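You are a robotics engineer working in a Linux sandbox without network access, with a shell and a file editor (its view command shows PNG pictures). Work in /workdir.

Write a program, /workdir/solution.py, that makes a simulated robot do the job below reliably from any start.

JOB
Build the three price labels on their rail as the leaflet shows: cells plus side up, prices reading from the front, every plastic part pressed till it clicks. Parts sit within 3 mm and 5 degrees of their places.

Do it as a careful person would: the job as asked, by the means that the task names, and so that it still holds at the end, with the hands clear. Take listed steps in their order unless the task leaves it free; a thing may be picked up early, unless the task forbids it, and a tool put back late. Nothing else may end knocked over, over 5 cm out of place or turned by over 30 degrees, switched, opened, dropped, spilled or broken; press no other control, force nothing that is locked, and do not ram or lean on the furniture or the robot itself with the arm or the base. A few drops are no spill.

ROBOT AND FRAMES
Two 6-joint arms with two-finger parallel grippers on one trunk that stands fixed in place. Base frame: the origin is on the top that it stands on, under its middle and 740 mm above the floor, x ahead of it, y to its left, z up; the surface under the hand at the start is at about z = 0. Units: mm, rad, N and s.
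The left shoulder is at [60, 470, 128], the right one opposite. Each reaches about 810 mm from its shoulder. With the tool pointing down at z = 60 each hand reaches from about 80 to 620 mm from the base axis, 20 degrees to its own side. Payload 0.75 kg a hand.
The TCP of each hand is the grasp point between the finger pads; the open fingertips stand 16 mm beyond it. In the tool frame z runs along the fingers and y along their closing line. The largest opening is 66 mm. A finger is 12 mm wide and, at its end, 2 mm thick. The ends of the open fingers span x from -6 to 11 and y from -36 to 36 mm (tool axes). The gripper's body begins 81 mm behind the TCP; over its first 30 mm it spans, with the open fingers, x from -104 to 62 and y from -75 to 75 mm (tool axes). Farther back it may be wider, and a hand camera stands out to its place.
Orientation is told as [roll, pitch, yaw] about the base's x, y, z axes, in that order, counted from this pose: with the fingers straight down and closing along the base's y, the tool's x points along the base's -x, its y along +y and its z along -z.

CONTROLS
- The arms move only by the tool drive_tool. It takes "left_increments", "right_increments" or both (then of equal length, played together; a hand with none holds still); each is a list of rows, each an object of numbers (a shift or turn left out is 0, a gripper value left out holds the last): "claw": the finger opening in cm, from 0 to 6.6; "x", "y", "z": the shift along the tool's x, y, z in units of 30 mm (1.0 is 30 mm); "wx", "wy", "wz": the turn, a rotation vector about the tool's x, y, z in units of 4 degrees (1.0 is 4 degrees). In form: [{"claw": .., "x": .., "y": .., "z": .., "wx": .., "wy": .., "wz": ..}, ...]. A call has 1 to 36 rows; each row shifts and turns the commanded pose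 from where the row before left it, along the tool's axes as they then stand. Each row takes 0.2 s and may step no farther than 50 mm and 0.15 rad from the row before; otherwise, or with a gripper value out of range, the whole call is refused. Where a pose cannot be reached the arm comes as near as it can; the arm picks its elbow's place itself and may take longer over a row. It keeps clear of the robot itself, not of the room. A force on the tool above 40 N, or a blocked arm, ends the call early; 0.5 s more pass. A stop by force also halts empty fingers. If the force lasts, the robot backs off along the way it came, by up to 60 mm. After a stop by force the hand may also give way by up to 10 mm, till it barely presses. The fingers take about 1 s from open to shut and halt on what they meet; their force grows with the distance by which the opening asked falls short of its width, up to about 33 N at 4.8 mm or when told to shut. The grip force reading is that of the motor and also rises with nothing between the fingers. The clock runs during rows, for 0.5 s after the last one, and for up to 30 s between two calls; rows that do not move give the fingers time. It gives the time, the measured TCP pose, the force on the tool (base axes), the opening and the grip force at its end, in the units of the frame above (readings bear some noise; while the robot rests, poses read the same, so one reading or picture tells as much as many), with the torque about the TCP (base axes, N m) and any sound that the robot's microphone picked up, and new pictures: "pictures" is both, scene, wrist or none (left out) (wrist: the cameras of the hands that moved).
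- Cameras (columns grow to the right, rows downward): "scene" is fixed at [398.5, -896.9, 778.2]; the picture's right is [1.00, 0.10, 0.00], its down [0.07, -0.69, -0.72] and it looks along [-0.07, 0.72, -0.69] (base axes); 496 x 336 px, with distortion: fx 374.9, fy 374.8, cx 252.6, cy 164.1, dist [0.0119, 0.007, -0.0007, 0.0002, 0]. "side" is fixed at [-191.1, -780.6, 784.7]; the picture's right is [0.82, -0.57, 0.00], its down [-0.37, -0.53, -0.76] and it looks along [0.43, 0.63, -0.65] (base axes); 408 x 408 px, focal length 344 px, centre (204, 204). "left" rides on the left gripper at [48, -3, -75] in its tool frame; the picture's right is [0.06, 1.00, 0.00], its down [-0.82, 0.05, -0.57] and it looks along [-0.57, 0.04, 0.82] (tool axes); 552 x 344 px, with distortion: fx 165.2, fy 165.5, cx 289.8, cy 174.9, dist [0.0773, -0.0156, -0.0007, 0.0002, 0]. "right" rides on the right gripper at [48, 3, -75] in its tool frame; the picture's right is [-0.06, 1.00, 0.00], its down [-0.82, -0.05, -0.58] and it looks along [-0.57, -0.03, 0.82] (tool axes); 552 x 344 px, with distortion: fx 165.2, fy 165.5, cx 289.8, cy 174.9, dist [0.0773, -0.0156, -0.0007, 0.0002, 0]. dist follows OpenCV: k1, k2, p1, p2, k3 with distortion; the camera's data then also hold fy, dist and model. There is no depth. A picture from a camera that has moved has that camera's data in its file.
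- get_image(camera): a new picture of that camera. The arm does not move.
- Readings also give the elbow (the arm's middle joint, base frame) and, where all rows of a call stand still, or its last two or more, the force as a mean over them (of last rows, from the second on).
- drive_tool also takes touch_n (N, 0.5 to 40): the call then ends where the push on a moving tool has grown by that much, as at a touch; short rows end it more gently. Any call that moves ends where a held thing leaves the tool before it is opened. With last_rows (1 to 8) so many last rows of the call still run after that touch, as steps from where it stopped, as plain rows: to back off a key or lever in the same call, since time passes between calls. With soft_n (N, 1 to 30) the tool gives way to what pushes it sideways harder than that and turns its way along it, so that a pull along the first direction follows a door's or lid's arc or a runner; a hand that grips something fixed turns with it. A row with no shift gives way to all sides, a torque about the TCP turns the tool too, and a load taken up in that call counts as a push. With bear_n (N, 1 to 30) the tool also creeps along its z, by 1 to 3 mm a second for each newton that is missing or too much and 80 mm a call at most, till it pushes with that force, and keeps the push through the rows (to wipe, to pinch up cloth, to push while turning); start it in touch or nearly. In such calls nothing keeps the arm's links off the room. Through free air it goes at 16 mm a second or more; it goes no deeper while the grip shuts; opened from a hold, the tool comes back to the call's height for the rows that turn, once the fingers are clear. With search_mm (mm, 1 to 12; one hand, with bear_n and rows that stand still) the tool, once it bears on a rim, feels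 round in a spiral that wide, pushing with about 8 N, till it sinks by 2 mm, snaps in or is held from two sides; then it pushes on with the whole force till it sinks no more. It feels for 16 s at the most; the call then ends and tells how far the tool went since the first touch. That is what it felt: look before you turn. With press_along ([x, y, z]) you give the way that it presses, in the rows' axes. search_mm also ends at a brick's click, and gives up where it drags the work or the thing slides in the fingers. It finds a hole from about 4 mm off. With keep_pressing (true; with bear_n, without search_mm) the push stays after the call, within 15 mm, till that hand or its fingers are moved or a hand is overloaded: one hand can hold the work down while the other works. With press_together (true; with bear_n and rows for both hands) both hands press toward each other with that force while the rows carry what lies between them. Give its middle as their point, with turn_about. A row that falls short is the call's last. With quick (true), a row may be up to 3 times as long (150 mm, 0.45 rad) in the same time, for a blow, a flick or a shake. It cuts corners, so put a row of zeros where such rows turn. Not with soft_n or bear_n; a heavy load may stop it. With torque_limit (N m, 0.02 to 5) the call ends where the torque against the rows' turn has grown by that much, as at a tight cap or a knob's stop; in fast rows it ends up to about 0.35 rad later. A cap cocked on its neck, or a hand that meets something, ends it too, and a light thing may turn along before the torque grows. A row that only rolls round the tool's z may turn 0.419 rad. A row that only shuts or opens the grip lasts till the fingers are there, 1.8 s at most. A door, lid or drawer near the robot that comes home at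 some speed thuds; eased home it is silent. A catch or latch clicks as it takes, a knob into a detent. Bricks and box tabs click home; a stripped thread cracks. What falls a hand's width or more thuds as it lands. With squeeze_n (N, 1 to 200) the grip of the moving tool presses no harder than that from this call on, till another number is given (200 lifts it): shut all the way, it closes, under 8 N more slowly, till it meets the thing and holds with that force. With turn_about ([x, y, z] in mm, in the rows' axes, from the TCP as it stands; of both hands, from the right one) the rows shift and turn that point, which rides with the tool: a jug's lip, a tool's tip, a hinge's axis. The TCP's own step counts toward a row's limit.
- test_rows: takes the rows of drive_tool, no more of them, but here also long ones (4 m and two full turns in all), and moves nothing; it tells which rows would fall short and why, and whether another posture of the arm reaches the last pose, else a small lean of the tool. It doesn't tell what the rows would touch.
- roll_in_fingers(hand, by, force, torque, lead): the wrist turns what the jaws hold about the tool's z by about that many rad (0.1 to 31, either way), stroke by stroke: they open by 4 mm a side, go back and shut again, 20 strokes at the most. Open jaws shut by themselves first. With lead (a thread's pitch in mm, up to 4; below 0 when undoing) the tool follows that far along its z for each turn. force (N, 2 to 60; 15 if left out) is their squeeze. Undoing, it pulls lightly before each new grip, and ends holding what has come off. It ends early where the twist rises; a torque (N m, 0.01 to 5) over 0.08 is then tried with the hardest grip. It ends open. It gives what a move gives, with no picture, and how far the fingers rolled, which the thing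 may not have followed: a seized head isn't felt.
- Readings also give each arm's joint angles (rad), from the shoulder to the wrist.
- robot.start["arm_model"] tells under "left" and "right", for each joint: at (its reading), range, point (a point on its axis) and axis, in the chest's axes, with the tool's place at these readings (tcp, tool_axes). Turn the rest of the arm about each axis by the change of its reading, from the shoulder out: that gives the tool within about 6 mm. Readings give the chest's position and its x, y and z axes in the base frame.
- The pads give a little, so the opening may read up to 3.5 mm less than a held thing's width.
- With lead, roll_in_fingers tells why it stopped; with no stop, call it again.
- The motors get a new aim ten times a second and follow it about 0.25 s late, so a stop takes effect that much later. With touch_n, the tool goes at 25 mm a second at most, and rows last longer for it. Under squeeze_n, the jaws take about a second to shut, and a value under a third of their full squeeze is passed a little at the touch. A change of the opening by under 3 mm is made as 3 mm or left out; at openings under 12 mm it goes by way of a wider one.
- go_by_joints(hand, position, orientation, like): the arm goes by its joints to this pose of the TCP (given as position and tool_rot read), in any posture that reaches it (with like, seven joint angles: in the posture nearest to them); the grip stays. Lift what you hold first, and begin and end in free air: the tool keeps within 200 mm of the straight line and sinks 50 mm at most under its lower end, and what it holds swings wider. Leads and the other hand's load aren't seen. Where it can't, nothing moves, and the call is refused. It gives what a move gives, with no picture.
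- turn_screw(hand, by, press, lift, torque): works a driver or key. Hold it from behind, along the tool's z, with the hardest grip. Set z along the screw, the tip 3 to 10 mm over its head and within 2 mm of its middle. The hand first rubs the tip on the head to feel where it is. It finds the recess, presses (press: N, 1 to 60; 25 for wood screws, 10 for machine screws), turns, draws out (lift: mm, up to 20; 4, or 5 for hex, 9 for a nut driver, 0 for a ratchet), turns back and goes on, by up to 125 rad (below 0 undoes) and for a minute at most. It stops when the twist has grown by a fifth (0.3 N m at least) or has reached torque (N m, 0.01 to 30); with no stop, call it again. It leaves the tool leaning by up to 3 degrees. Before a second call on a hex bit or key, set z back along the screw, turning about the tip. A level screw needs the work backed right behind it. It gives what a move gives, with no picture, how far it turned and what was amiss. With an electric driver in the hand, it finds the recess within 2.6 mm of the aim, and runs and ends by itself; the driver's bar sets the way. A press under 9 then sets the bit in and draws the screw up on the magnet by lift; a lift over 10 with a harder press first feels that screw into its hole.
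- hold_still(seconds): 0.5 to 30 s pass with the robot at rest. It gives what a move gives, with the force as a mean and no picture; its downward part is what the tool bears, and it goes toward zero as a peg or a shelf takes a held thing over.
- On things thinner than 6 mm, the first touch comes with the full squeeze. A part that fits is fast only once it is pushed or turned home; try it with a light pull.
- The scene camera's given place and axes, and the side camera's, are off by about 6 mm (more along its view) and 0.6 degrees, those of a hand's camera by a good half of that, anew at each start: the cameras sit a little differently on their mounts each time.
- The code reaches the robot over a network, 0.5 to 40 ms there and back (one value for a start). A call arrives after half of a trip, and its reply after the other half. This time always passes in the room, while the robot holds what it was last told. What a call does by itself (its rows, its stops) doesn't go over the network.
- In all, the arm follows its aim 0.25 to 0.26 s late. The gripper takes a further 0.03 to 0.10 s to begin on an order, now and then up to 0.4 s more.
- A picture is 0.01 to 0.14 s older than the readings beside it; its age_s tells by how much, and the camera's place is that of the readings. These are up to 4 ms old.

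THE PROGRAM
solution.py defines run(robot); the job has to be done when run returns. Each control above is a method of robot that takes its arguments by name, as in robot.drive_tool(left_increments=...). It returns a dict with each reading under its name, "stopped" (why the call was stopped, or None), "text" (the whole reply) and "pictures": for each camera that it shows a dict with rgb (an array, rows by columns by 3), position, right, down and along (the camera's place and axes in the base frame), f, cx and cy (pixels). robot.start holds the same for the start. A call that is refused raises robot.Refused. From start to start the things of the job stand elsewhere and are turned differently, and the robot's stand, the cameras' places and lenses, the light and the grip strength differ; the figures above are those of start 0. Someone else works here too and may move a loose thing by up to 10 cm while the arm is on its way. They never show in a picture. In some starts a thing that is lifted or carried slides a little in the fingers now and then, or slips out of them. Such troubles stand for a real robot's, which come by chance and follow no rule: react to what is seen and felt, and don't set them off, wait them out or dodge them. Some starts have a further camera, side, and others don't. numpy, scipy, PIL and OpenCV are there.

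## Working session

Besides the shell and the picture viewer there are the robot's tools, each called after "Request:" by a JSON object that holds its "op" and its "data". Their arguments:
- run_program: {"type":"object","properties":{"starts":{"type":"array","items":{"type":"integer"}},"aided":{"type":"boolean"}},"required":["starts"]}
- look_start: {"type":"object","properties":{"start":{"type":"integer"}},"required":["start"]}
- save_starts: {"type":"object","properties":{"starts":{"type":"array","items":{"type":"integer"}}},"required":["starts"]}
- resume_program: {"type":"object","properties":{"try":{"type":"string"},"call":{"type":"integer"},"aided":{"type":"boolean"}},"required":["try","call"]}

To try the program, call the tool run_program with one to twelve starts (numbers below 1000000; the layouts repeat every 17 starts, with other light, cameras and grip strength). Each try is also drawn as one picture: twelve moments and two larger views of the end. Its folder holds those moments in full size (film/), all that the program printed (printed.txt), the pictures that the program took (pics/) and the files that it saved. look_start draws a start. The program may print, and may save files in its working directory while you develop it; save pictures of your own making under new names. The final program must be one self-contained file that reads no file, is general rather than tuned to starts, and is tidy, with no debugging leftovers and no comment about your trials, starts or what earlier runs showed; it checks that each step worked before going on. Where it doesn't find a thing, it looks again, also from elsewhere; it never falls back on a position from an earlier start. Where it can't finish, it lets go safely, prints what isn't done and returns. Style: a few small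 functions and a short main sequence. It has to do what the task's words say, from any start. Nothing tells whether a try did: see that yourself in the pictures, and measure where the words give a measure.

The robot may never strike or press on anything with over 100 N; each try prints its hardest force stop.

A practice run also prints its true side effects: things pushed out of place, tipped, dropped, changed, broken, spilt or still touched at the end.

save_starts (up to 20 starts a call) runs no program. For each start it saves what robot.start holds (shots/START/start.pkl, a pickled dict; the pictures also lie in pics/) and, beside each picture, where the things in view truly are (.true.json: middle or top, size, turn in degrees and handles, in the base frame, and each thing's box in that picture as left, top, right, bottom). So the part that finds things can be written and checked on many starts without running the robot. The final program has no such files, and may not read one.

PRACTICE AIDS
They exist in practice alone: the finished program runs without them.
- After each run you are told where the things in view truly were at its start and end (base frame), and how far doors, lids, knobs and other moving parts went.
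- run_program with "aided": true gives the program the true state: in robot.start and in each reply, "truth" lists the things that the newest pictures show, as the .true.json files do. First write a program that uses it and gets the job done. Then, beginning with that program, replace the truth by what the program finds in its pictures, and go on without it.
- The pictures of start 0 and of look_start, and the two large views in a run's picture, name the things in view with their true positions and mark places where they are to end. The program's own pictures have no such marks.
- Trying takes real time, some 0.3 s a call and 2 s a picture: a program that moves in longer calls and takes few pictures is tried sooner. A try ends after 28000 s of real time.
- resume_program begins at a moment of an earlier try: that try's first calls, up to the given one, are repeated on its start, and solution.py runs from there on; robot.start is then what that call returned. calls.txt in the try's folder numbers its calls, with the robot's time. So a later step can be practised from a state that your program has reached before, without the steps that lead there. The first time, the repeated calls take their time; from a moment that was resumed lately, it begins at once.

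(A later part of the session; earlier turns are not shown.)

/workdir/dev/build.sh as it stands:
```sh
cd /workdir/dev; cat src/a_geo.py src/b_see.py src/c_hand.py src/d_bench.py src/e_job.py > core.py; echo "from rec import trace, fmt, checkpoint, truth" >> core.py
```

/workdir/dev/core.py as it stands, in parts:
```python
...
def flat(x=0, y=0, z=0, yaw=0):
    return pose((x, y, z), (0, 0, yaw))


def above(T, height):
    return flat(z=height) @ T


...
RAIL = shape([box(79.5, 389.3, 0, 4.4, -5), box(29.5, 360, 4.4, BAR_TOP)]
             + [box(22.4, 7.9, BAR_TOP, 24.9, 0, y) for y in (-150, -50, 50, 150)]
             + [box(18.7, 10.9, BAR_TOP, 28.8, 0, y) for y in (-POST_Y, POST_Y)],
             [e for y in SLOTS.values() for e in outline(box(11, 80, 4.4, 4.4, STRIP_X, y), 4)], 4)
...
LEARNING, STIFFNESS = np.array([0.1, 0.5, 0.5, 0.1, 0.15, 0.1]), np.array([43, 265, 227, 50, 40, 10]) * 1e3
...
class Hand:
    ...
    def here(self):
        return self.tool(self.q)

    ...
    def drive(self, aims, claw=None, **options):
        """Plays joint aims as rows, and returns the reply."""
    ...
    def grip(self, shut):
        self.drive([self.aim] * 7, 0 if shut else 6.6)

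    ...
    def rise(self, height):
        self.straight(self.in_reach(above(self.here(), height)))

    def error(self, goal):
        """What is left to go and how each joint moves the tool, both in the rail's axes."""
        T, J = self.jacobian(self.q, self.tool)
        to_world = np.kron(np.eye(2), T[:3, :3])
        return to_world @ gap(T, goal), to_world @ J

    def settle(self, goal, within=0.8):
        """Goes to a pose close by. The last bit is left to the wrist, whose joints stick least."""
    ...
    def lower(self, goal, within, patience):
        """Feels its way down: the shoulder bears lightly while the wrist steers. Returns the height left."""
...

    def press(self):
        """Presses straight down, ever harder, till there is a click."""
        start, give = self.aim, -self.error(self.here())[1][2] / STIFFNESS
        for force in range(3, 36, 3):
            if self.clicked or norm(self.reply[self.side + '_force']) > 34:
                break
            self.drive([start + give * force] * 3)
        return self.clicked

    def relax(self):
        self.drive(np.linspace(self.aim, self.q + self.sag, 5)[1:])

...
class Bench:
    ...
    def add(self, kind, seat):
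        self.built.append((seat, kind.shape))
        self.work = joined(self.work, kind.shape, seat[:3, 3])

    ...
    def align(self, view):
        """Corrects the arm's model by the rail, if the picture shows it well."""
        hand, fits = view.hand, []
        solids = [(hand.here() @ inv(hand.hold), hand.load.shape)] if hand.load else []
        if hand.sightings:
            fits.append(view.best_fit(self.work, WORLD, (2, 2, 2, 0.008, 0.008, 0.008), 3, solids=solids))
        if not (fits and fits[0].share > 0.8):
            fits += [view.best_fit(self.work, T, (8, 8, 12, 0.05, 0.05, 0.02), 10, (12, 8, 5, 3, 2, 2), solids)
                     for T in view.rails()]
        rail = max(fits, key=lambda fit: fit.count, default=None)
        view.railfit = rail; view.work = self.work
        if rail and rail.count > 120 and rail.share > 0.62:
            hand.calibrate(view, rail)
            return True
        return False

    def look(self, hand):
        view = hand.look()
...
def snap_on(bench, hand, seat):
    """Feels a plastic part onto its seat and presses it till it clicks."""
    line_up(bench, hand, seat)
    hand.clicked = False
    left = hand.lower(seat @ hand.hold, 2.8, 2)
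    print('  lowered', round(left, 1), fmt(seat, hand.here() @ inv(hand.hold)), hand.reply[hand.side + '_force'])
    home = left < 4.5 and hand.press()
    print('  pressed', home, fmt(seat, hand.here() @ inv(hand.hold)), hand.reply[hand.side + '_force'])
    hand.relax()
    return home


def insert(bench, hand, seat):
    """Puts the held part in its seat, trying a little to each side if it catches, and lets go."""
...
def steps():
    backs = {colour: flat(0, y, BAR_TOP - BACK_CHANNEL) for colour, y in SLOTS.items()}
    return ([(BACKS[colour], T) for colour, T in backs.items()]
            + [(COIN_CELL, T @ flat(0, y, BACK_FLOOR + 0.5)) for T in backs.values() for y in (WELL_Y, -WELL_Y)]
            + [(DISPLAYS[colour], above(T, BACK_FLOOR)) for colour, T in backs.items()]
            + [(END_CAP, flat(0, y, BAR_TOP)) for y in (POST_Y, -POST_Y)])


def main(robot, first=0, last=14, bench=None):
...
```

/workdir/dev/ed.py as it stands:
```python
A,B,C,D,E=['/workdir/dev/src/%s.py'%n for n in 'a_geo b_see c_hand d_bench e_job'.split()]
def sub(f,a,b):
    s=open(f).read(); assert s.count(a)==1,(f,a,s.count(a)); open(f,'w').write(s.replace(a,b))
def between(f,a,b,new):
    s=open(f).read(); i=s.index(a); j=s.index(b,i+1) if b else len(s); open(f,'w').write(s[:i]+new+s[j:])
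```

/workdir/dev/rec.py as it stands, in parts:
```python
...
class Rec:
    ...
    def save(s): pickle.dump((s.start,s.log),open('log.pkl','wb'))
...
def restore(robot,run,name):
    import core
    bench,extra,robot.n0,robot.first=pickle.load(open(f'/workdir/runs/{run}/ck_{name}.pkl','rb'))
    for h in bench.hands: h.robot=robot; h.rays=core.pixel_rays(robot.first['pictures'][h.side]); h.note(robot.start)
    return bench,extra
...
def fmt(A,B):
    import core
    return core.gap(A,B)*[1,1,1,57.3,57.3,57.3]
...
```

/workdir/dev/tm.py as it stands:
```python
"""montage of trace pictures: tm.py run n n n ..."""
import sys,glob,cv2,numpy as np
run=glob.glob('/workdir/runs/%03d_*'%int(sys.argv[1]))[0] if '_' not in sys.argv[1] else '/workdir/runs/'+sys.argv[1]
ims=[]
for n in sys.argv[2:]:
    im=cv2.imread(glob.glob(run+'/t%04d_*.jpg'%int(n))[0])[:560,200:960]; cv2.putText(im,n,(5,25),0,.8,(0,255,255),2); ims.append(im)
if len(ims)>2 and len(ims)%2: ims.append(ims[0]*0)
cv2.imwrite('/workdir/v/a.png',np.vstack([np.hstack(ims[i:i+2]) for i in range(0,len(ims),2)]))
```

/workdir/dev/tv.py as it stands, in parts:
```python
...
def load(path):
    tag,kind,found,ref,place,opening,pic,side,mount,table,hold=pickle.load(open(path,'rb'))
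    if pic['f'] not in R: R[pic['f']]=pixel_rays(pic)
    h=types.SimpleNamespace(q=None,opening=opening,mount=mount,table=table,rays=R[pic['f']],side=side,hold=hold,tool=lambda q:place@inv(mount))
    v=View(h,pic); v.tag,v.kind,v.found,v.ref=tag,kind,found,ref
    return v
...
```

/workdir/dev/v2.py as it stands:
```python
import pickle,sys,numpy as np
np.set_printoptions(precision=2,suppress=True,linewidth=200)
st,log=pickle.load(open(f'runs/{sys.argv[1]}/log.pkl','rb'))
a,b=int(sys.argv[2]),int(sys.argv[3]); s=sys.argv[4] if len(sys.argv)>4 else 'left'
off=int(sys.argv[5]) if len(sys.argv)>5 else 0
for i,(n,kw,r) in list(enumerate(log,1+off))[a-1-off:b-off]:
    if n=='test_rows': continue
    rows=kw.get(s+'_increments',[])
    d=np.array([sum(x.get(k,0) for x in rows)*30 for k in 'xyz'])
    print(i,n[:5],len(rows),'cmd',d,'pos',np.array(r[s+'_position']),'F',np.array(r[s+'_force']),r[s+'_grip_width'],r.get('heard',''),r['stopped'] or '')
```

Request:
{"op": "resume_program", "data": {"try": "021_start0", "call": 308, "aided": true}}

```text
start 0: the program ran to its end; ended at 1041 s after 531 calls; force stops 0; side effects: none; picture: runs/026_start0/film.png
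truly, at the start (base frame, mm): coin cell middle [250.0, 18.0, 19.0], turned -94.0 degrees; coin cell middle [247.0, -38.0, 19.0], turned -69.0 degrees; coin cell middle [243.0, -94.0, 19.0], turned -69.0 degrees; coin cell middle [240.0, -150.0, 19.0], turned -44.0 degrees; coin cell middle [236.0, -206.0, 19.0], turned -44.0 degrees; coin cell middle [233.0, -262.0, 19.0], turned -19.0 degrees; blue label back middle [129.0, 102.0, 9.0], turned -127.0 degrees; blue price display middle [547.0, -460.0, 6.0], turned -169.0 degrees; pink label back middle [452.0, 68.0, 9.0], turned 15.0 degrees; pink price display middle [462.0, -181.0, 6.0], turned -144.0 degrees; orange label back middle [259.0, 148.0, 9.0], turned 112.0 degrees; orange price display middle [293.0, -373.0, 6.0], turned 179.0 degrees; black end cap middle [433.0, 222.0, 9.0], turned 145.0 degrees; black end cap middle [438.0, -302.0, 9.0], turned -175.0 degrees; cell holder middle [241.0, -122.0, 8.0], turned -94.0 degrees; price rail leaflet middle [630.0, -122.0, 133.0], turned -90.0 degrees
truly, at the end (base frame, mm): coin cell middle [330.0, -26.0, 31.0], turned -69.0 degrees; coin cell middle [330.0, -93.0, 31.0], turned -69.0 degrees; coin cell middle [329.0, -126.0, 31.0], turned -44.0 degrees; blue label back middle [330.0, -10.0, 24.0], turned 90.0 degrees; blue price display middle [330.0, -10.0, 34.0], turned -90.0 degrees; pink label back middle [330.0, -110.0, 24.0], turned -90.0 degrees; pink price display middle [330.0, -110.0, 34.0], turned -90.0 degrees; orange label back middle [330.0, -210.0, 24.0], turned 90.0 degrees; orange price display middle [330.0, -210.0, 34.0], turned -90.0 degrees; black end cap middle [330.0, 59.0, 31.0], turned 90.0 degrees; black end cap middle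 [330.0, -279.0, 31.0], turned -90.0 degrees; purple spout cap middle [285.0, 435.0, 7.0], turned -90.0 degrees; yellow spout cap middle [285.0, 525.0, 7.0], turned -90.0 degrees; green banded wipes roll middle [390.0, 435.0, 51.0], turned -90.0 degrees; purple banded wipes roll middle [390.0, 525.0, 51.0], turned 50.0 degrees; green spout cap middle [285.0, 615.0, 7.0], turned -90.0 degrees
9 w49.1  rail [-0.13  0.39 -0.17  0.06 -0.02  0.04] 0.86/184
  #700 hold r 1 [-0.08  0.12  0.16 -0.05  0.07  0.05] 0.90/172 w49.1  rail [ 0.19 -0.16  0.39  0.11 -0.35 -0.04] 0.93/577
  #704 hold r 1 [ 0.02 -0.26 -0.06  0.15  0.03  0.03] 0.94/180 w49.1  rail [ 0.09 -0.25 -0.26 -0.04  0.01 -0.  ] 0.91/587
  lowered 2.1 [ 0.2   0.19  2.08 -0.4   0.39 -0.02] [-2.1, -1.8, 1.0]
   #722 drive_tool heard: snap
  pressed True [-0.15  0.11 -0.79 -0.65  0.5  -0.09] [-2.4, 0.1, 18.2]
  #726 seat r 1 [ 0.22  0.17 -0.8   0.23 -0.47 -0.15] 0.95/196 w65.9  rail [-0.18  0.42  0.23  0.03 -0.06 -0.05] 0.75/858
  TRUTH [330.0, -210.0, 34.0] -90.0 0 [28.0, 39.0]
CHECKPOINT s12 726
STEP 12 end cap
  plan end cap left [0. 0.] seat 0.1
  #735 sight l 1 [-1.32 -0.43 -0.65 -1.69  0.17  1.01]  w65.9  rail [-0.57  0.7  -1.43 -0.29 -0.02 -0.06] 0.83/194
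  #737 sight l 1 [ 0.15  0.64 -0.39 -0.03 -0.24  0.12]  w65.9  norail 0.82/53
  #745 hold l 1 [ 0.01  0.71 -1.21 -1.1  -0.01  0.03] 1.00/55 w29.1  norail 0.77/95
  #749 hold l 1 [ 0.19  0.25 -0.61 -0.78  0.07  0.  ] 0.95/53 w29.1  rail [-0.08 -0.09 -0.21 -0.03 -0.2  -0.09] 0.86/692
  #753 hold l 1 [ 0.09 -0.12  0.33 -0.07  0.02  0.02] 0.96/54 w29.1  rail [-0.05 -0.46  0.06  0.01  0.08  0.04] 0.95/757
  lowered -0.7 [ 0.25  1.06 -0.67 -0.37 -0.5   0.05] [-2.6, 4.2, 0.5]
   #775 drive_tool heard: snap
  pressed True [ 0.17  1.42 -3.42 -0.52 -0.24  0.03] [0.2, -0.6, 13.1]
  #779 seat l 1 [-0.27  0.48 -0.58 -1.02 -0.2   0.27] 0.84/70 w65.9  rail [ 0.55  0.4  -0.05 -0.01 -0.13  0.08] 0.91/916
  TRUTH [330.0, 59.0, 31.0] 90.0 0 [22.0, 39.0]
CHECKPOINT s13 779
STEP 13 end cap
  plan end cap right [3.14 0.  ] seat 1.5
  #788 sight r 1 [-0.83  0.   -1.12  0.9  -0.05  1.68]  w65.9  norail 0.62/24
  #790 sight r 1 [ 0.19 -0.28 -0.    0.31  0.06  0.05]  w65.9  norail 0.00/0
  #794 hold r 1 [-0.2  -0.59 -1.81  0.59 -0.07  0.08] 1.00/60 w29.1  norail 0.00/0
  #798 hold r 1 [ 0.06 -0.26 -0.61  0.14  0.03  0.03] 0.95/57 w29.1  rail [ 0.3  -0.43  0.79 -0.14 -0.4  -0.01] 0.92/798
  #801 hold r 1 [ 0.02  0.12  0.1   0.16 -0.01 -0.03] 0.88/53 w29.1  rail [-0.19  0.38 -0.35  0.06  0.17 -0.03] 0.88/753
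  lowered 2.7 [-0.7  -0.3   2.71  0.19 -0.33 -0.06] [0.4, -0.6, 2.7]
   #832 drive_tool heard: snap
  pressed True [-0.13 -1.12 -4.28  0.47 -0.81 -0.14] [6.4, 5.7, 15.3]
  #836 seat r 1 [-0.32 -0.7  -0.24  0.4   0.02  0.27] 0.84/70 w65.9  rail [ 0.24 -0.1   0.09 -0.11 -0.11  0.02] 0.90/949
  TRUTH [330.0, -279.0, 31.0] -90.0 0 [22.0, 39.0]
CHECKPOINT s14 836
```

```bash
cd /workdir; sed -n '1,/STEP 12/p' runs/026_start0/printed.txt | grep -v ' hold \|CHECKP' | cut -c1-135; grep ' hold ' runs/026_start0/printed.txt | sed -n '19,28p' | cut -c1-135
```

```text
STEP 3 cell
  plan cell left [3.14 0.  ] seat 0.1
  #317 sight l 3 [ 0.31 -4.22  0.1   0.03  0.01  0.  ]  w65.9  rail [-0.21 -0.43  0.54 -0.03  0.33 -0.03] 0.90/1106
  #319 sight l 3 [-0.13 -0.05 -0.03  0.    0.    0.  ]  w65.9  rail [ 0.06 -0.09  0.28 -0.06 -0.06 -0.04] 0.88/1040
  lowered 1.3 [ 0.05 -1.72  3.34 -9.38  0.22  0.03] [-2.7, 3.2, 9.4]
  slid [-0.71  1.22  2.67 -8.18  0.2   0.05] [0.9, -0.6, 1.4]
  #370 seat l 1 [-0.23  0.52  0.07 -0.61 -0.04  0.  ] 0.81/39 w65.9  rail [ 0.04  0.42 -0.14  0.03  0.06  0.03] 0.91/1156
  TRUTH [330.0, 7.0, 32.0] -94.0 5 [28.0, 35.0]
STEP 4 cell
  plan cell right [0. 0.] seat 0.1
  #379 sight r 2 [-0.08 -1.32  0.94  0.    0.    0.  ]  w65.9  rail [ 1.06 -0.11  0.48 -0.09  0.04  0.08] 0.84/469
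  #381 sight r 2 [-0.1  -0.14  0.1   0.    0.    0.  ]  w65.9  rail [-0.02 -0.27 -0.04  0.02 -0.01 -0.09] 0.86/436
  lowered 0.2 [-0.28  1.11  2.22  9.16  0.62  0.08] [-3.8, -7.0, 5.0]
  slid [ 0.   -0.61  2.23  8.45  0.23  0.05] [-0.3, 1.3, 3.4]
  #416 seat r 1 [ 0.19  0.19  0.07  0.54 -0.05  0.  ] 1.00/48 w65.5  rail [-0.29 -0.15  0.3  -0.15  0.01 -0.13] 0.92/604
  TRUTH [330.0, -26.0, 31.0] -69.0 3 [28.0, 35.0]
STEP 5 cell
  plan cell right [0. 0.] seat 0.1
  #422 sight r 2 [ 0.04 -0.83  0.27  0.    0.    0.  ]  w65.5  rail [-0.1   0.16  0.07 -0.01  0.05 -0.04] 0.87/655
  #424 sight r 2 [-0.03  0.01 -0.31  0.    0.    0.  ]  w65.5  rail [ 0.24 -0.24  0.06  0.05 -0.13  0.1 ] 0.88/533
  lowered 0.5 [-0.17  1.82  2.53  9.19  0.23 -0.06] [-4.6, -5.8, 11.7]
  slid [ 0.43 -0.71  1.45  8.23 -0.03  0.34] [-3.9, -1.3, 3.8]
  #465 seat r 1 [ 0.55 -0.14  0.06  0.62  0.02 -0.  ] 0.98/47 w65.5  rail [ 0.1   0.01 -0.04 -0.14 -0.13  0.03] 0.93/871
  TRUTH [331.0, -93.0, 31.0] -69.0 4 [28.0, 35.0]
STEP 6 cell
  plan cell right [0. 0.] seat 0.2
  #471 sight r 2 [ 0.13 -3.31 10.27  0.    0.    0.  ]  w65.5  rail [ 0.12  0.12  0.62  0.1  -0.12 -0.01] 0.88/875
  #473 sight r 2 [ -0.06   2.72 -10.12   0.     0.     0.  ]  w65.5  rail [-0.14 -0.06 -0.14  0.05 -0.09  0.02] 0.88/826
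  lowered 0.5 [ 0.03  1.5   2.46  9.04  0.34 -0.37] [-2.8, -4.1, 5.2]
  slid [-0.89 -0.54  1.49  8.05  0.45  0.02] [-0.6, 1.1, 0.7]
  #508 seat r 1 [-0.38 -0.22  0.06  0.55 -0.   -0.  ] 1.00/48 w65.9  rail [ 0.02  0.2   0.07 -0.05  0.04  0.09] 0.90/999
  TRUTH [329.0, -126.0, 31.0] -43.0 4 [28.0, 35.0]
STEP 7 cell
  plan cell right [0. 0.] seat 0.2
  #514 sight r 2 [-0.11 -3.51  9.94  0.    0.    0.  ]  w65.9  rail [ 0.11 -0.01  0.11  0.    0.13 -0.07] 0.88/1001
  #516 sight r 2 [  0.12   2.81 -10.31   0.     0.     0.  ]  w65.9  rail [-0.1  -0.14  0.31  0.06 -0.1   0.05] 0.88/916
  lowered 0.5 [ 0.26  1.53  2.49  9.25  0.86 -0.32] [-3.6, -3.8, 10.1]
  slid [-0.41 -1.08  1.31  8.15  0.88 -0.12] [0.8, 2.0, 2.6]
  #545 seat r 1 [-0.36 -0.46  0.05  0.62  0.   -0.  ] 1.00/48 w65.9  rail [-0.08  0.03  0.   -0.02 -0.14  0.1 ] 0.91/1227
  TRUTH [330.0, -194.0, 31.0] -44.0 3 [28.0, 35.0]
STEP 8 cell
  plan cell right [0. 0.] seat 0.2
  #551 sight r 1 [ 0.36 -0.59 -0.07  0.    0.    0.  ]  w65.9  rail [ 0.05 -0.33  0.83 -0.07 -0.05 -0.06] 0.88/1138
  #553 sight r 1 [-0.14  0.05 -0.13  0.    0.    0.  ]  w65.9  rail [-0.11  0.02 -0.09  0.04 -0.14  0.1 ] 0.82/931
  lowered 0.8 [ 0.13  1.67  2.79  9.15  0.53 -0.06] [-5.4, -5.6, 13.2]
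  slid [ 0.35 -0.85  2.12  8.01  0.5  -0.08] [-1.0, 1.2, 4.7]
  #588 seat r 1 [ 0.53  0.04  0.07  0.59  0.04 -0.  ] 1.00/48 w65.5  rail [-0.    0.22  0.3   0.04  0.1  -0.1 ] 0.88/1243
  TRUTH [330.0, -226.0, 32.0] -18.0 4 [28.0, 35.0]
STEP 9 blue display
  plan blue display right [0. 0.] seat 0.5
  #594 sight r 1 [ 2.48  0.4  -1.97  0.53 -0.69  0.  ]  w65.5  norail 0.00/0
  #596 sight r 1 [ 0.07  0.13  0.05  0.75 -0.17  0.16]  w65.5  norail 0.00/0
  lowered 2.5 [-0.04 -0.03  2.54 -0.01  0.4   0.09] [-1.8, -4.4, 1.0]
   #634 drive_tool heard: snap
  pressed True [-0.04  0.34 -0.24 -0.13  0.36  0.06] [-1.0, -3.0, 17.5]
  #638 seat r 1 [-0.07  0.62  0.45  0.26 -0.3   0.07] 0.93/191 w65.9  norail 0.58/410
  TRUTH [330.0, -10.0, 34.0] -90.0 0 [28.0, 39.0]
STEP 10 pink display
  plan pink display right [0. 0.] seat 5.2
  #644 sight r 1 [-0.74 -1.17 -0.64  0.34 -0.86 -0.29]  w65.9  rail [-0.7   0.57 -0.33 -0.05 -0.33  0.14] 0.84/196
  #646 sight r 1 [ 0.05  0.09  0.07  0.3  -0.36  0.15]  w65.9  norail 0.82/41
  lowered 1.7 [-0.45 -0.27  1.74 -0.46  0.47 -0.  ] [-3.2, -2.0, 0.6]
   #677 drive_tool heard: snap
  pressed True [ 0.13  0.16 -0.79 -0.39  0.41 -0.02] [1.2, 3.1, 20.7]
  #681 seat r 1 [ 0.13  0.27 -0.76  0.45 -0.51  0.09] 0.91/172 w65.9  rail [ 0.16  0.01  0.33 -0.15 -0.04 -0.13] 0.68/668
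  TRUTH [330.0, -110.0, 34.0] -90.0 0 [28.0, 39.0]
STEP 11 orange display
  plan orange display right [0. 0.] seat 0.1
  #687 sight r 1 [-0.42 -1.12  0.26 -0.1  -0.8  -0.03]  w65.9  rail [-1.   -0.56  0.96 -0.03 -0.2   0.02] 0.73/317
  #689 sight r 1 [-0.05 -0.37 -0.09  0.36 -0.41  0.07]  w65.9  norail 0.91/118
  lowered 2.1 [ 0.2   0.19  2.08 -0.4   0.39 -0.02] [-2.1, -1.8, 1.0]
   #722 drive_tool heard: snap
  pressed True [-0.15  0.11 -0.79 -0.65  0.5  -0.09] [-2.4, 0.1, 18.2]
  #726 seat r 1 [ 0.22  0.17 -0.8   0.23 -0.47 -0.15] 0.95/196 w65.9  rail [-0.18  0.42  0.23  0.03 -0.06 -0.05] 0.75/858
  TRUTH [330.0, -210.0, 34.0] -90.0 0 [28.0, 39.0]
STEP 12 end cap
  #611 hold r 1 [-0.09 -0.74  0.92 -0.73 -0.08 -0.15] 0.93/178 w49.1  norail 0.00/0
  #615 hold r 1 [-0.18 -0.26  0.86 -1.    0.12 -0.2 ] 0.88/169 w49.1  rail [ 0.34 -0.01 -0.05  0.01 -0.06 -0.01] 0.76/163
  #617 hold r 1 [ 0.13  0.41 -0.57  1.27 -0.04  0.16] 0.86/165 w49.1  rail [-0.41 -0.19 -0.24 -0.07 -0.09  0.02] 0.78/174
  #652 hold r 1 [ 0.06  0.36  0.28 -0.07 -0.06  0.08] 0.94/181 w49.1  norail 0.94/88
  #656 hold r 1 [-0.04 -0.25  0.11 -0.46  0.02  0.04] 0.87/167 w49.1  rail [-0.02 -0.26  0.19 -0.02 -0.42  0.02] 0.90/385
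  #660 hold r 1 [-0.    0.04  0.11  0.13  0.05 -0.03] 0.94/180 w49.1  rail [ 0.07  0.09 -0.04  0.07 -0.05  0.08] 0.87/369
  #696 hold r 1 [ 0.07 -0.23  0.65 -0.06 -0.08  0.16] 0.93/179 w49.1  rail [-0.13  0.39 -0.17  0.06 -0.02  0.04] 0.86/184
  #700 hold r 1 [-0.08  0.12  0.16 -0.05  0.07  0.05] 0.90/172 w49.1  rail [ 0.19 -0.16  0.39  0.11 -0.35 -0.04] 0.93/577
  #704 hold r 1 [ 0.02 -0.26 -0.06  0.15  0.03  0.03] 0.94/180 w49.1  rail [ 0.09 -0.25 -0.26 -0.04  0.01 -0.  ] 0.91/587
  #745 hold l 1 [ 0.01  0.71 -1.21 -1.1  -0.01  0.03] 1.00/55 w29.1  norail 0.77/95
```

View /workdir/runs/026_start0/film.png

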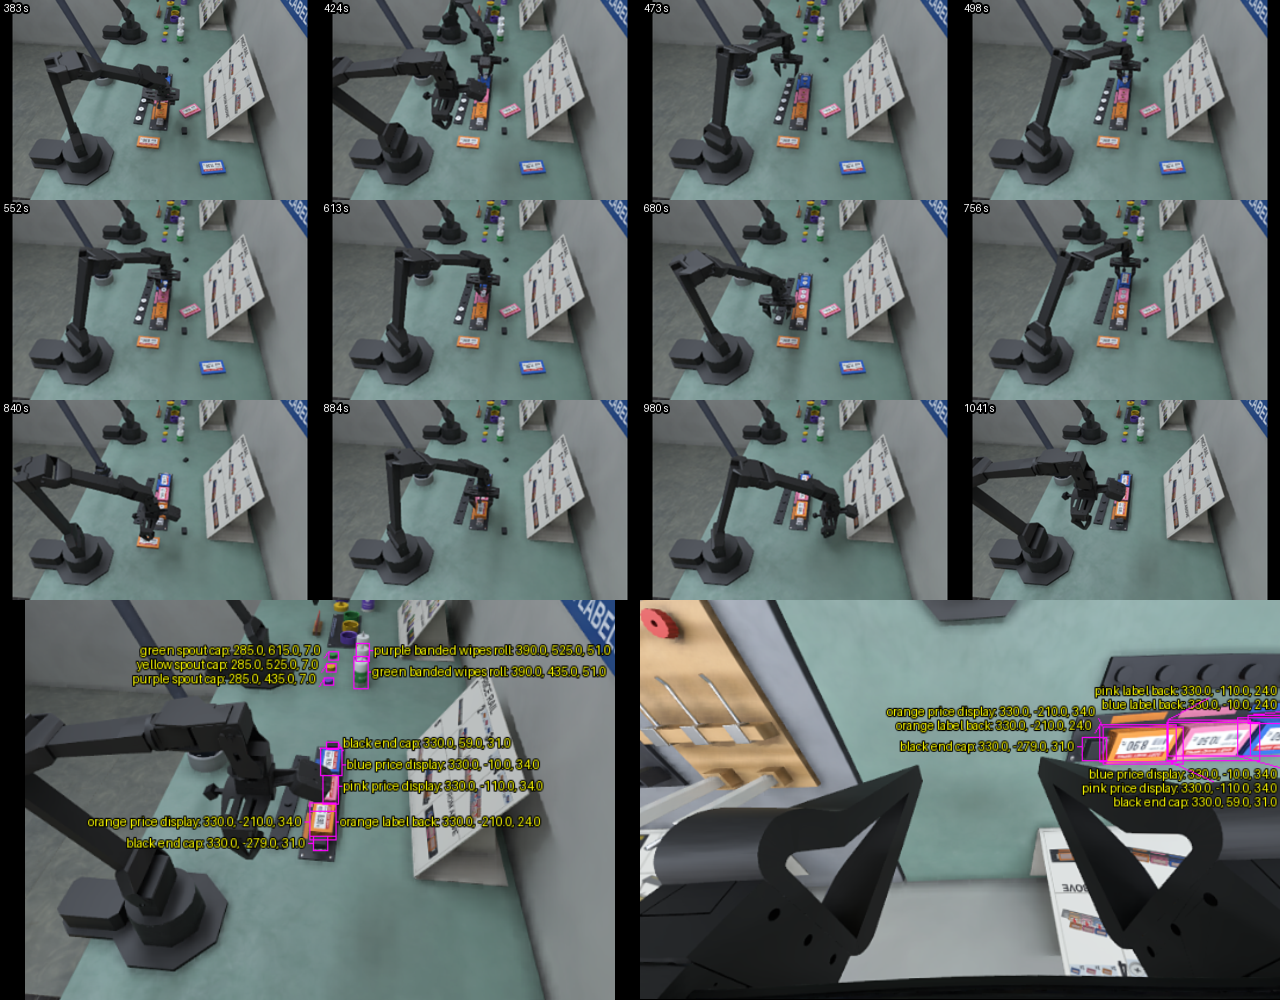

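```bash
cd /workdir; python - <<'E'
import pickle
st,log=pickle.load(open('runs/026_start0/log.pkl','rb'))
for i,(n,kw,r) in enumerate(log,309):
    if i in (588,638,681,726,779,836): print(i,[(t['centre'][:2],t['tilt'],t['foot_top_z']) for t in r['truth'] if t['name']=='coin cell'])
E
python dev/v2.py 026_start0 812 835 right 308 | cut -c1-100 | tail -22; python dev/tm.py 26 617 638 726 801
```

```text
588 [([330.0, 7.0], 4, [28.0, 35.0]), ([330.0, -26.0], 3, [28.0, 35.0]), ([331.0, -93.0], 4, [28.0, 35.0]), ([329.0, -126.0], 4, [28.0, 35.0]), ([330.0, -194.0], 3, [28.0, 35.0]), ([330.0, -226.0], 4, [28.0, 35.0])]
638 [([330.0, 7.0], 4, [28.0, 35.0]), ([330.0, -26.0], 3, [28.0, 35.0]), ([331.0, -93.0], 4, [28.0, 35.0]), ([329.0, -126.0], 4, [28.0, 35.0]), ([330.0, -194.0], 3, [28.0, 35.0]), ([330.0, -226.0], 4, [28.0, 35.0])]
681 [([330.0, 7.0], 4, [28.0, 35.0]), ([330.0, -26.0], 3, [28.0, 35.0]), ([330.0, -93.0], 4, [28.0, 35.0]), ([329.0, -126.0], 4, [28.0, 35.0]), ([330.0, -194.0], 3, [28.0, 35.0]), ([330.0, -226.0], 4, [28.0, 35.0])]
726 [([330.0, 7.0], 4, [28.0, 35.0]), ([330.0, -26.0], 3, [28.0, 35.0]), ([330.0, -93.0], 4, [28.0, 35.0]), ([329.0, -126.0], 4, [28.0, 35.0]), ([330.0, -194.0], 3, [28.0, 35.0]), ([330.0, -226.0], 4, [28.0, 35.0])]
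779 [([330.0, -26.0], 3, [28.0, 35.0]), ([330.0, -93.0], 4, [28.0, 35.0]), ([329.0, -126.0], 4, [28.0, 35.0]), ([330.0, -194.0], 3, [28.0, 35.0]), ([330.0, -226.0], 4, [28.0, 35.0])]
836 [([330.0, -26.0], 3, [28.0, 35.0]), ([330.0, -93.0], 4, [28.0, 35.0]), ([329.0, -126.0], 4, [28.0, 35.0]), ([330.0, -194.0], 3, [28.0, 35.0]), ([330.0, -226.0], 4, [28.0, 35.0])]
814 drive 2 cmd [0.49 0.42 2.44] pos [ 329.1 -274.5   56.8] F [2.7 0.8 0.2] 29.1  
815 drive 2 cmd [0.44 0.44 1.51] pos [ 328.9 -275.1   56.7] F [-0.4 -0.4  0.6] 29.1  
816 drive 2 cmd [0.13 0.35 1.51] pos [ 327.9 -274.6   55.1] F [-1.8 -0.7  0.7] 29.1  
817 drive 2 cmd [ 0.36 -0.19  1.52] pos [ 327.9 -275.7   52.8] F [-1.8 -2.   0.4] 29.1  
818 drive 2 cmd [-0.29 -0.29  0.51] pos [ 327.9 -275.7   52.7] F [-1.7  0.1  1.1] 29.1  
819 drive 2 cmd [-0.29 -0.3   0.51] pos [ 327.9 -275.5   52.2] F [-1.6 -2.8  1.2] 29.1  
820 drive 2 cmd [-0.1  -0.21  1.52] pos [ 328.2 -275.4   51.6] F [-2.  -2.2  0.6] 29.1  
821 drive 2 cmd [-0.05 -0.07  1.52] pos [ 328.9 -274.9   50. ] F [ 0.1 -0.5  1.6] 29.1  
822 drive 2 cmd [0.19 0.25 1.52] pos [ 329.4 -274.7   48.9] F [ 0.4 -0.6  2.7] 29.1  
823 drive 3 cmd [0.93 1.19 2.  ] pos [ 328.8 -274.9   48.3] F [-0.7 -0.5  4. ] 29.1  
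824 drive 3 cmd [0.93 1.19 2.  ] pos [ 328.8 -274.6   48. ] F [0.4 0.3 4.7] 29.1  
825 drive 3 cmd [0.93 1.19 2.  ] pos [ 328.6 -273.9   47.3] F [-1.1  0.7 10.5] 29.1  
826 drive 3 cmd [0.93 1.19 1.99] pos [ 328.7 -273.7   44.2] F [2.3 3.  3.8] 29.1  
827 drive 3 cmd [0.93 1.19 1.99] pos [ 328.7 -273.6   43.8] F [4.8 4.  3.6] 29.1  
828 drive 3 cmd [0.93 1.19 1.99] pos [ 328.6 -273.6   43.3] F [4.5 4.  7.5] 29.1  
829 drive 3 cmd [0.93 1.19 1.98] pos [ 328.5 -273.6   43.3] F [4.7 5.1 8.7] 29.1  
830 drive 3 cmd [0.93 1.18 1.98] pos [ 328.6 -273.7   43.1] F [ 4.9  4.  10.6] 29.1  
831 drive 3 cmd [0.93 1.18 1.98] pos [ 328.5 -273.6   43. ] F [ 6.   5.2 14.3] 29.1  
832 drive 3 cmd [0.93 1.18 1.97] pos [ 329.1 -273.8   41.9] F [ 6.4  5.7 15.3] 29.1 snap 
833 drive 4 cmd [-11.3  -12.96 -17.79] pos [ 329.1 -273.8   42.1] F [ 0.6  0.8 -2.2] 29.1  
834 drive 7 cmd [0. 0. 0.] pos [ 329.4 -273.5   42.1] F [ 1.1 -0.3 -0.4] 65.9  
835 drive 8 cmd [ -2.36  -0.44 -45.12] pos [ 329.1 -272.8   87.5] F [-0.3 -0.3 -0.2] 65.9  
```

View /workdir/v/a.png

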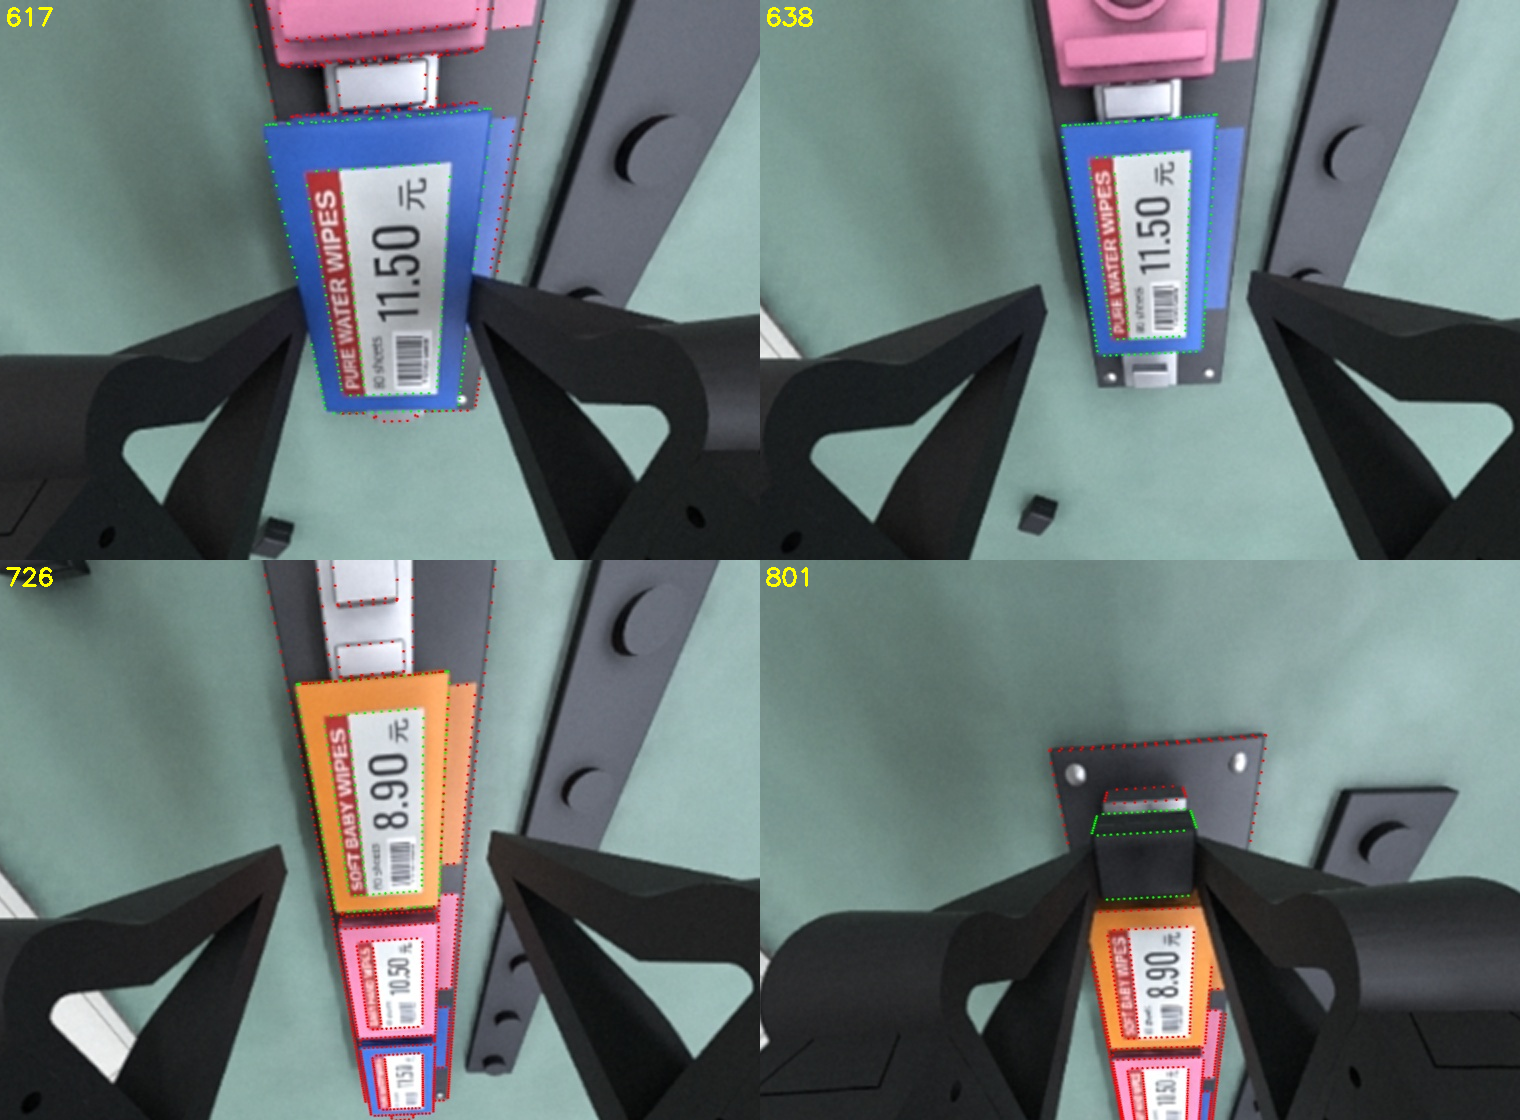

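```bash
cd /workdir; cat > solution.py <<'E'
import sys
sys.path.insert(0,'/workdir/dev')
from core import *
from rec import *
import core
def run(robot):
    R=Rec(robot); bench,_=restore(R,'022_start0','over'); bench.work=RAIL
    kind,seat=steps()[3]; hand=bench.hands[0]
    def tell(tag):
        r=hand.drive([hand.aim],pictures='wrist')
        t=[(t['centre'],t['foot_top_z'],t['tilt']) for t in r['truth'] if t['name']=='coin cell' and t['centre'][0]>300]
        print(tag,fmt(seat,hand.here()@inv(hand.hold))[:3],r['left_force'],t); return t[0]
    try:
        for dy in (2,2,2,2):
            g=flat(0,dy)@seat
            hand.settle(above(g @ hand.hold, 9),0.5)
            left=hand.lower(g@hand.hold,-2,0); t=tell('low %.1f'%dy)
            if t[2]<2 and t[0][2]<32: break
            hand.relax(); hand.rise(8)
        hand.grip(False); tell('open'); hand.rise(20); tell('up')
        hand.grip(True)
        for dy in (0,6,-6):
            g=flat(0,dy,3)@seat
            hand.settle(above(g @ hand.hold, 9),0.5)
            hand.lower(g@hand.hold,-4,0); tell('poke %d'%dy); hand.relax(); hand.rise(8); tell('off')
    finally: R.save()
E
```

```text
(no output)
```

Request:
{"op": "resume_program", "data": {"try": "022_start0", "call": 331, "aided": true}}

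```text
start 0: the program ran to its end; ended at 534 s after 114 calls; force stops 0; side effects: none; picture: runs/027_start0/film.png
truly, at the start (base frame, mm): coin cell middle [250.0, 18.0, 19.0], turned -94.0 degrees; coin cell middle [247.0, -38.0, 19.0], turned -69.0 degrees; coin cell middle [243.0, -94.0, 19.0], turned -69.0 degrees; coin cell middle [240.0, -150.0, 19.0], turned -44.0 degrees; coin cell middle [236.0, -206.0, 19.0], turned -44.0 degrees; coin cell middle [233.0, -262.0, 19.0], turned -19.0 degrees; blue label back middle [129.0, 102.0, 9.0], turned -127.0 degrees; blue price display middle [547.0, -460.0, 6.0], turned -169.0 degrees; pink label back middle [452.0, 68.0, 9.0], turned 15.0 degrees; pink price display middle [462.0, -181.0, 6.0], turned -144.0 degrees; orange label back middle [259.0, 148.0, 9.0], turned 112.0 degrees; orange price display middle [293.0, -373.0, 6.0], turned 179.0 degrees; black end cap middle [433.0, 222.0, 9.0], turned 145.0 degrees; black end cap middle [438.0, -302.0, 9.0], turned -175.0 degrees; cell holder middle [241.0, -122.0, 8.0], turned -94.0 degrees; price rail leaflet middle [630.0, -122.0, 133.0], turned -90.0 degrees
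truly, at the end (base frame, mm): coin cell middle [330.0, 6.0, 31.0], turned -93.0 degrees; coin cell middle [247.0, -38.0, 19.0], turned -69.0 degrees; coin cell middle [243.0, -94.0, 19.0], turned -69.0 degrees; coin cell middle [240.0, -150.0, 19.0], turned -44.0 degrees; coin cell middle [236.0, -206.0, 19.0], turned -44.0 degrees; coin cell middle [233.0, -262.0, 19.0], turned -19.0 degrees; blue label back middle [330.0, -10.0, 24.0], turned 90.0 degrees; blue price display middle [547.0, -460.0, 6.0], turned -169.0 degrees; pink label back middle [330.0, -110.0, 24.0], turned -90.0 degrees; pink price display middle [462.0, -181.0, 6.0], turned -144.0 degrees; orange label back middle [330.0, -210.0, 24.0], turned 90.0 degrees; orange price display middle [293.0, -373.0, 6.0], turned 179.0 degrees; black end cap middle [433.0, 222.0, 9.0], turned 145.0 degrees; black end cap middle [438.0, -302.0, 9.0], turned -175.0 degrees; cell holder middle [241.0, -122.0, 8.0], turned -94.0 degrees; price rail leaflet middle [630.0, -122.0, 133.0], turned -90.0 degrees
low 2.0 [-0.07  1.37  2.1 ] [-1.9, 3.8, 8.7] [([330.0, 6.0, 31.0], [28.0, 33.0], 0)]
open [-0.49  1.59  2.3 ] [-2.5, 3.2, -0.4] [([330.0, 6.0, 31.0], [28.0, 33.0], 0)]
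up [-0.37  2.03 19.36] [1.4, -2.1, 0.0] [([330.0, 6.0, 31.0], [28.0, 33.0], 0)]
poke 0 [0.32 0.33 5.25] [-3.5, 6.5, 5.9] [([330.0, 7.0, 31.0], [28.0, 33.0], 0)]
off [ 0.37 -0.73 12.63] [3.0, -3.3, 0.2] [([330.0, 7.0, 31.0], [28.0, 33.0], 0)]
poke 6 [-0.09  6.58  5.19] [-3.3, 6.7, 6.0] [([330.0, 7.0, 31.0], [28.0, 33.0], 0)]
off [-1.65  8.23  9.98] [-0.9, 1.5, -2.3] [([330.0, 7.0, 31.0], [28.0, 33.0], 0)]
poke -6 [-0.23 -5.8   5.01] [-3.6, 5.9, 10.1] [([330.0, 6.0, 31.0], [28.0, 34.0], 2)]
off [-1.27 -4.43  9.29] [1.4, -3.9, -1.1] [([330.0, 6.0, 31.0], [28.0, 34.0], 2)]
```

```bash
cd /workdir/dev; python - <<'E'
from ed import *
between(C,"    def press(self):","    def relax(",'''    def press(self, most):
        """Presses straight down, ever harder, till there is a click or this force."""
        start, give = self.aim, -self.error(self.here())[1][2] / STIFFNESS
        for force in range(3, most + 1, 3):
            if self.clicked or norm(self.reply[self.side + '_force']) > 34:
                break
            self.drive([start + give * force] * 3)
        return self.clicked

''')
sub(E,"hand.press()","hand.press(33)")
sub(E,"    return True\n\n\ndef snap_on","    hand.clicked = False\n    hand.press(12)\n    print('  pressed', fmt(seat, hand.here() @ inv(hand.hold)), hand.reply[hand.side + '_force'])\n    hand.relax()\n    return True\n\n\ndef snap_on")
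E
sh build.sh; cd ..; sed -i 's/main(R,3,14,bench)/main(R,3,7,bench)/' solution.py; cat > solution.py <<'E'
import sys
sys.path.insert(0,'/workdir/dev')
from core import *
from rec import *
def run(robot):
    R=Rec(robot); bench,_=restore(R,'021_start0','s3')
    bench.built=[]; bench.work=RAIL
    for k,T in steps()[:3]: bench.add(k,T)
    try: main(R,3,9,bench)
    finally: R.save(); print(' '*1500)
E
```

```text
(no output)
```

Request:
{"op": "resume_program", "data": {"try": "021_start0", "call": 308, "aided": true}}

```text
start 0: the program ran to its end; ended at 780 s after 330 calls; force stops 0; side effects: none; picture: runs/028_start0/film.png
truly, at the start (base frame, mm): coin cell middle [250.0, 18.0, 19.0], turned -94.0 degrees; coin cell middle [247.0, -38.0, 19.0], turned -69.0 degrees; coin cell middle [243.0, -94.0, 19.0], turned -69.0 degrees; coin cell middle [240.0, -150.0, 19.0], turned -44.0 degrees; coin cell middle [236.0, -206.0, 19.0], turned -44.0 degrees; coin cell middle [233.0, -262.0, 19.0], turned -19.0 degrees; blue label back middle [129.0, 102.0, 9.0], turned -127.0 degrees; blue price display middle [547.0, -460.0, 6.0], turned -169.0 degrees; pink label back middle [452.0, 68.0, 9.0], turned 15.0 degrees; pink price display middle [462.0, -181.0, 6.0], turned -144.0 degrees; orange label back middle [259.0, 148.0, 9.0], turned 112.0 degrees; orange price display middle [293.0, -373.0, 6.0], turned 179.0 degrees; black end cap middle [433.0, 222.0, 9.0], turned 145.0 degrees; black end cap middle [438.0, -302.0, 9.0], turned -175.0 degrees; cell holder middle [241.0, -122.0, 8.0], turned -94.0 degrees; price rail leaflet middle [630.0, -122.0, 133.0], turned -90.0 degrees
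truly, at the end (base frame, mm): coin cell middle [330.0, 7.0, 31.0], turned -95.0 degrees; coin cell middle [330.0, -27.0, 31.0], turned -69.0 degrees; coin cell middle [330.0, -93.0, 31.0], turned -76.0 degrees; coin cell middle [330.0, -127.0, 31.0], turned -38.0 degrees; coin cell middle [330.0, -193.0, 31.0], turned -43.0 degrees; coin cell middle [330.0, -227.0, 31.0], turned -18.0 degrees; blue label back middle [330.0, -10.0, 24.0], turned 90.0 degrees; blue price display middle [547.0, -460.0, 6.0], turned -169.0 degrees; pink label back middle [330.0, -110.0, 24.0], turned -90.0 degrees; pink price display middle [462.0, -181.0, 6.0], turned -144.0 degrees; orange label back middle [330.0, -210.0, 24.0], turned 90.0 degrees; orange price display middle [293.0, -373.0, 6.0], turned 179.0 degrees; black end cap middle [433.0, 222.0, 9.0], turned 145.0 degrees; black end cap middle [438.0, -302.0, 9.0], turned -175.0 degrees; purple spout cap middle [285.0, 435.0, 7.0], turned -90.0 degrees; green banded wipes roll middle [390.0, 435.0, 51.0], turned -90.0 degrees
eat 0.2
  #595 sight r 1 [ 0.2  -3.56 10.64  0.    0.    0.  ]  w65.9  rail [ 0.11 -0.32  0.83 -0.04 -0.01 -0.1 ] 0.87/1125
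  #597 sight r 1 [  0.04   2.9  -10.3    0.     0.     0.  ]  w65.9  rail [-0.24 -0.19 -0.34 -0.03  0.    0.05] 0.81/964
  #603 hold r 1 [ 0.2   0.34 -0.01 -1.63 -0.   -0.  ] 0.90/27 w22.8  rail [ 0.12 -0.28  0.06 -0.02  0.19 -0.04] 0.87/416
  #607 hold r 1 [ 0.08 -0.55  0.05  2.53  0.02  0.  ] 0.83/25 w22.8  rail [ 0.03  0.19  0.28  0.12 -0.04  0.02] 0.85/1035
  #612 hold r 1 [ 0.11  0.29  0.    0.87  0.02 -0.  ] 0.90/27 w22.8  rail [ 0.37 -0.41 -0.06 -0.04 -0.01 -0.14] 0.84/985
  lowered 0.9 [-0.09  1.41  2.94  9.77  0.53 -0.17] [-4.4, -4.8, 14.1]
  slid [-0.04  0.77  2.71  9.03  0.1   0.43] [-1.4, 0.4, 4.3]
  pressed [-0.13 -1.18  0.98  8.33  0.24  0.33] [-1.1, 2.1, 15.0]
  #635 seat r 1 [ 0.12 -0.58  0.01  0.21  0.03 -0.  ] 1.00/48 w65.7  rail [-0.48  0.15 -0.03 -0.01 -0.03  0.16] 0.89/1259
  TRUTH [330.0, -227.0, 31.0] -18.0 0 [28.0, 33.0]
CHECKPOINT s9 635
```

```bash
cd /workdir; grep 'lowered\|slid\|pressed\|TRUTH\|seat [lr]\|cell:' runs/028_start0/printed.txt | cut -c1-100
```

```text
  lowered 2.9 [-0.39 -1.    4.93 -8.68  0.33 -0.1 ] [-1.2, -0.2, 2.5]
  lowered 0.3 [-0.49 -0.57  2.33 -8.58  0.6  -0.21] [-5.2, 7.0, 1.6]
  slid [ 0.03  0.31  2.39 -8.17  0.19 -0.27] [0.5, -1.8, 2.1]
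  pressed [-0.21  1.23  1.   -7.74  0.3   0.03] [0.5, -2.9, 10.3]
  #383 seat l 1 [ 0.12  0.38  0.03 -0.25  0.02 -0.  ] 1.00/48 w65.7  rail [ 0.15  0.09 -0.29 -0.12  
  TRUTH [330.0, 7.0, 31.0] -95.0 0 [28.0, 33.0]
  lowered 0.6 [-0.34  1.7   2.63 10.2   0.8   0.01] [-2.9, -5.2, 8.7]
  slid [ 0.4  -0.98  1.67  9.07  0.38 -0.  ] [2.1, 3.1, 3.8]
  pressed [ 0.02 -1.3   0.92  8.69  0.14  0.15] [0.9, 3.3, 13.0]
  #437 seat r 1 [-0.1  -0.56  0.04  0.32  0.03 -0.  ] 1.00/48 w65.9  rail [-0.11  0.26  0.17 -0.09  
  TRUTH [330.0, -27.0, 31.0] -69.0 0 [28.0, 33.0]
  lowered 0.5 [-0.31  2.06  2.5   8.85  0.38  0.16] [-1.4, -1.2, 7.4]
  slid [-0.05  0.08  2.46  7.72 -0.34 -0.08] [-0.3, 2.8, 4.9]
  pressed [-0.69 -1.19  0.81  7.28 -0.1  -0.01] [3.5, 7.0, 11.9]
  #494 seat r 1 [-0.17 -0.66  0.05  0.45  0.06 -0.  ] 1.00/48 w65.9  rail [-0.28 -0.16  0.04 -0.04 -
  TRUTH [330.0, -94.0, 31.0] -77.0 0 [28.0, 33.0]
  lowered 0.4 [-0.62  0.43  2.41  9.16  0.73  0.08] [-2.3, -2.6, 2.8]
  slid [-0.28 -1.84  1.44  8.06  0.33  0.01] [-2.2, -0.3, 0.8]
  pressed [-0.25 -2.28  0.55  7.95  0.52 -0.  ] [1.4, 3.2, 11.8]
  #546 seat r 1 [-0.08 -0.56  0.01  0.27 -0.01 -0.  ] 1.00/48 w65.5  rail [-0.11  0.    0.06 -0.02  
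  TRUTH [330.0, -127.0, 31.0] -38.0 0 [28.0, 33.0]
  lowered 0.8 [-0.54  1.44  2.78  9.28  0.86  0.13] [-5.0, -5.5, 12.5]
  slid [-0.12  0.91  2.86  8.59  0.44  0.14] [-4.4, 0.3, 5.0]
  pressed [-0.1   0.73  2.62  8.06  0.29  0.26] [-2.7, 1.4, 14.9]
  #589 seat r 1 [-0.12  0.18  0.07  0.6  -0.05 -0.  ] 1.00/48 w65.9  rail [ 0.34  0.15 -0.14  0.04  
  TRUTH [330.0, -193.0, 31.0] -43.0 3 [28.0, 35.0]
  lowered 0.9 [-0.09  1.41  2.94  9.77  0.53 -0.17] [-4.4, -4.8, 14.1]
  slid [-0.04  0.77  2.71  9.03  0.1   0.43] [-1.4, 0.4, 4.3]
  pressed [-0.13 -1.18  0.98  8.33  0.24  0.33] [-1.1, 2.1, 15.0]
  #635 seat r 1 [ 0.12 -0.58  0.01  0.21  0.03 -0.  ] 1.00/48 w65.7  rail [-0.48  0.15 -0.03 -0.01 -
  TRUTH [330.0, -227.0, 31.0] -18.0 0 [28.0, 33.0]
```

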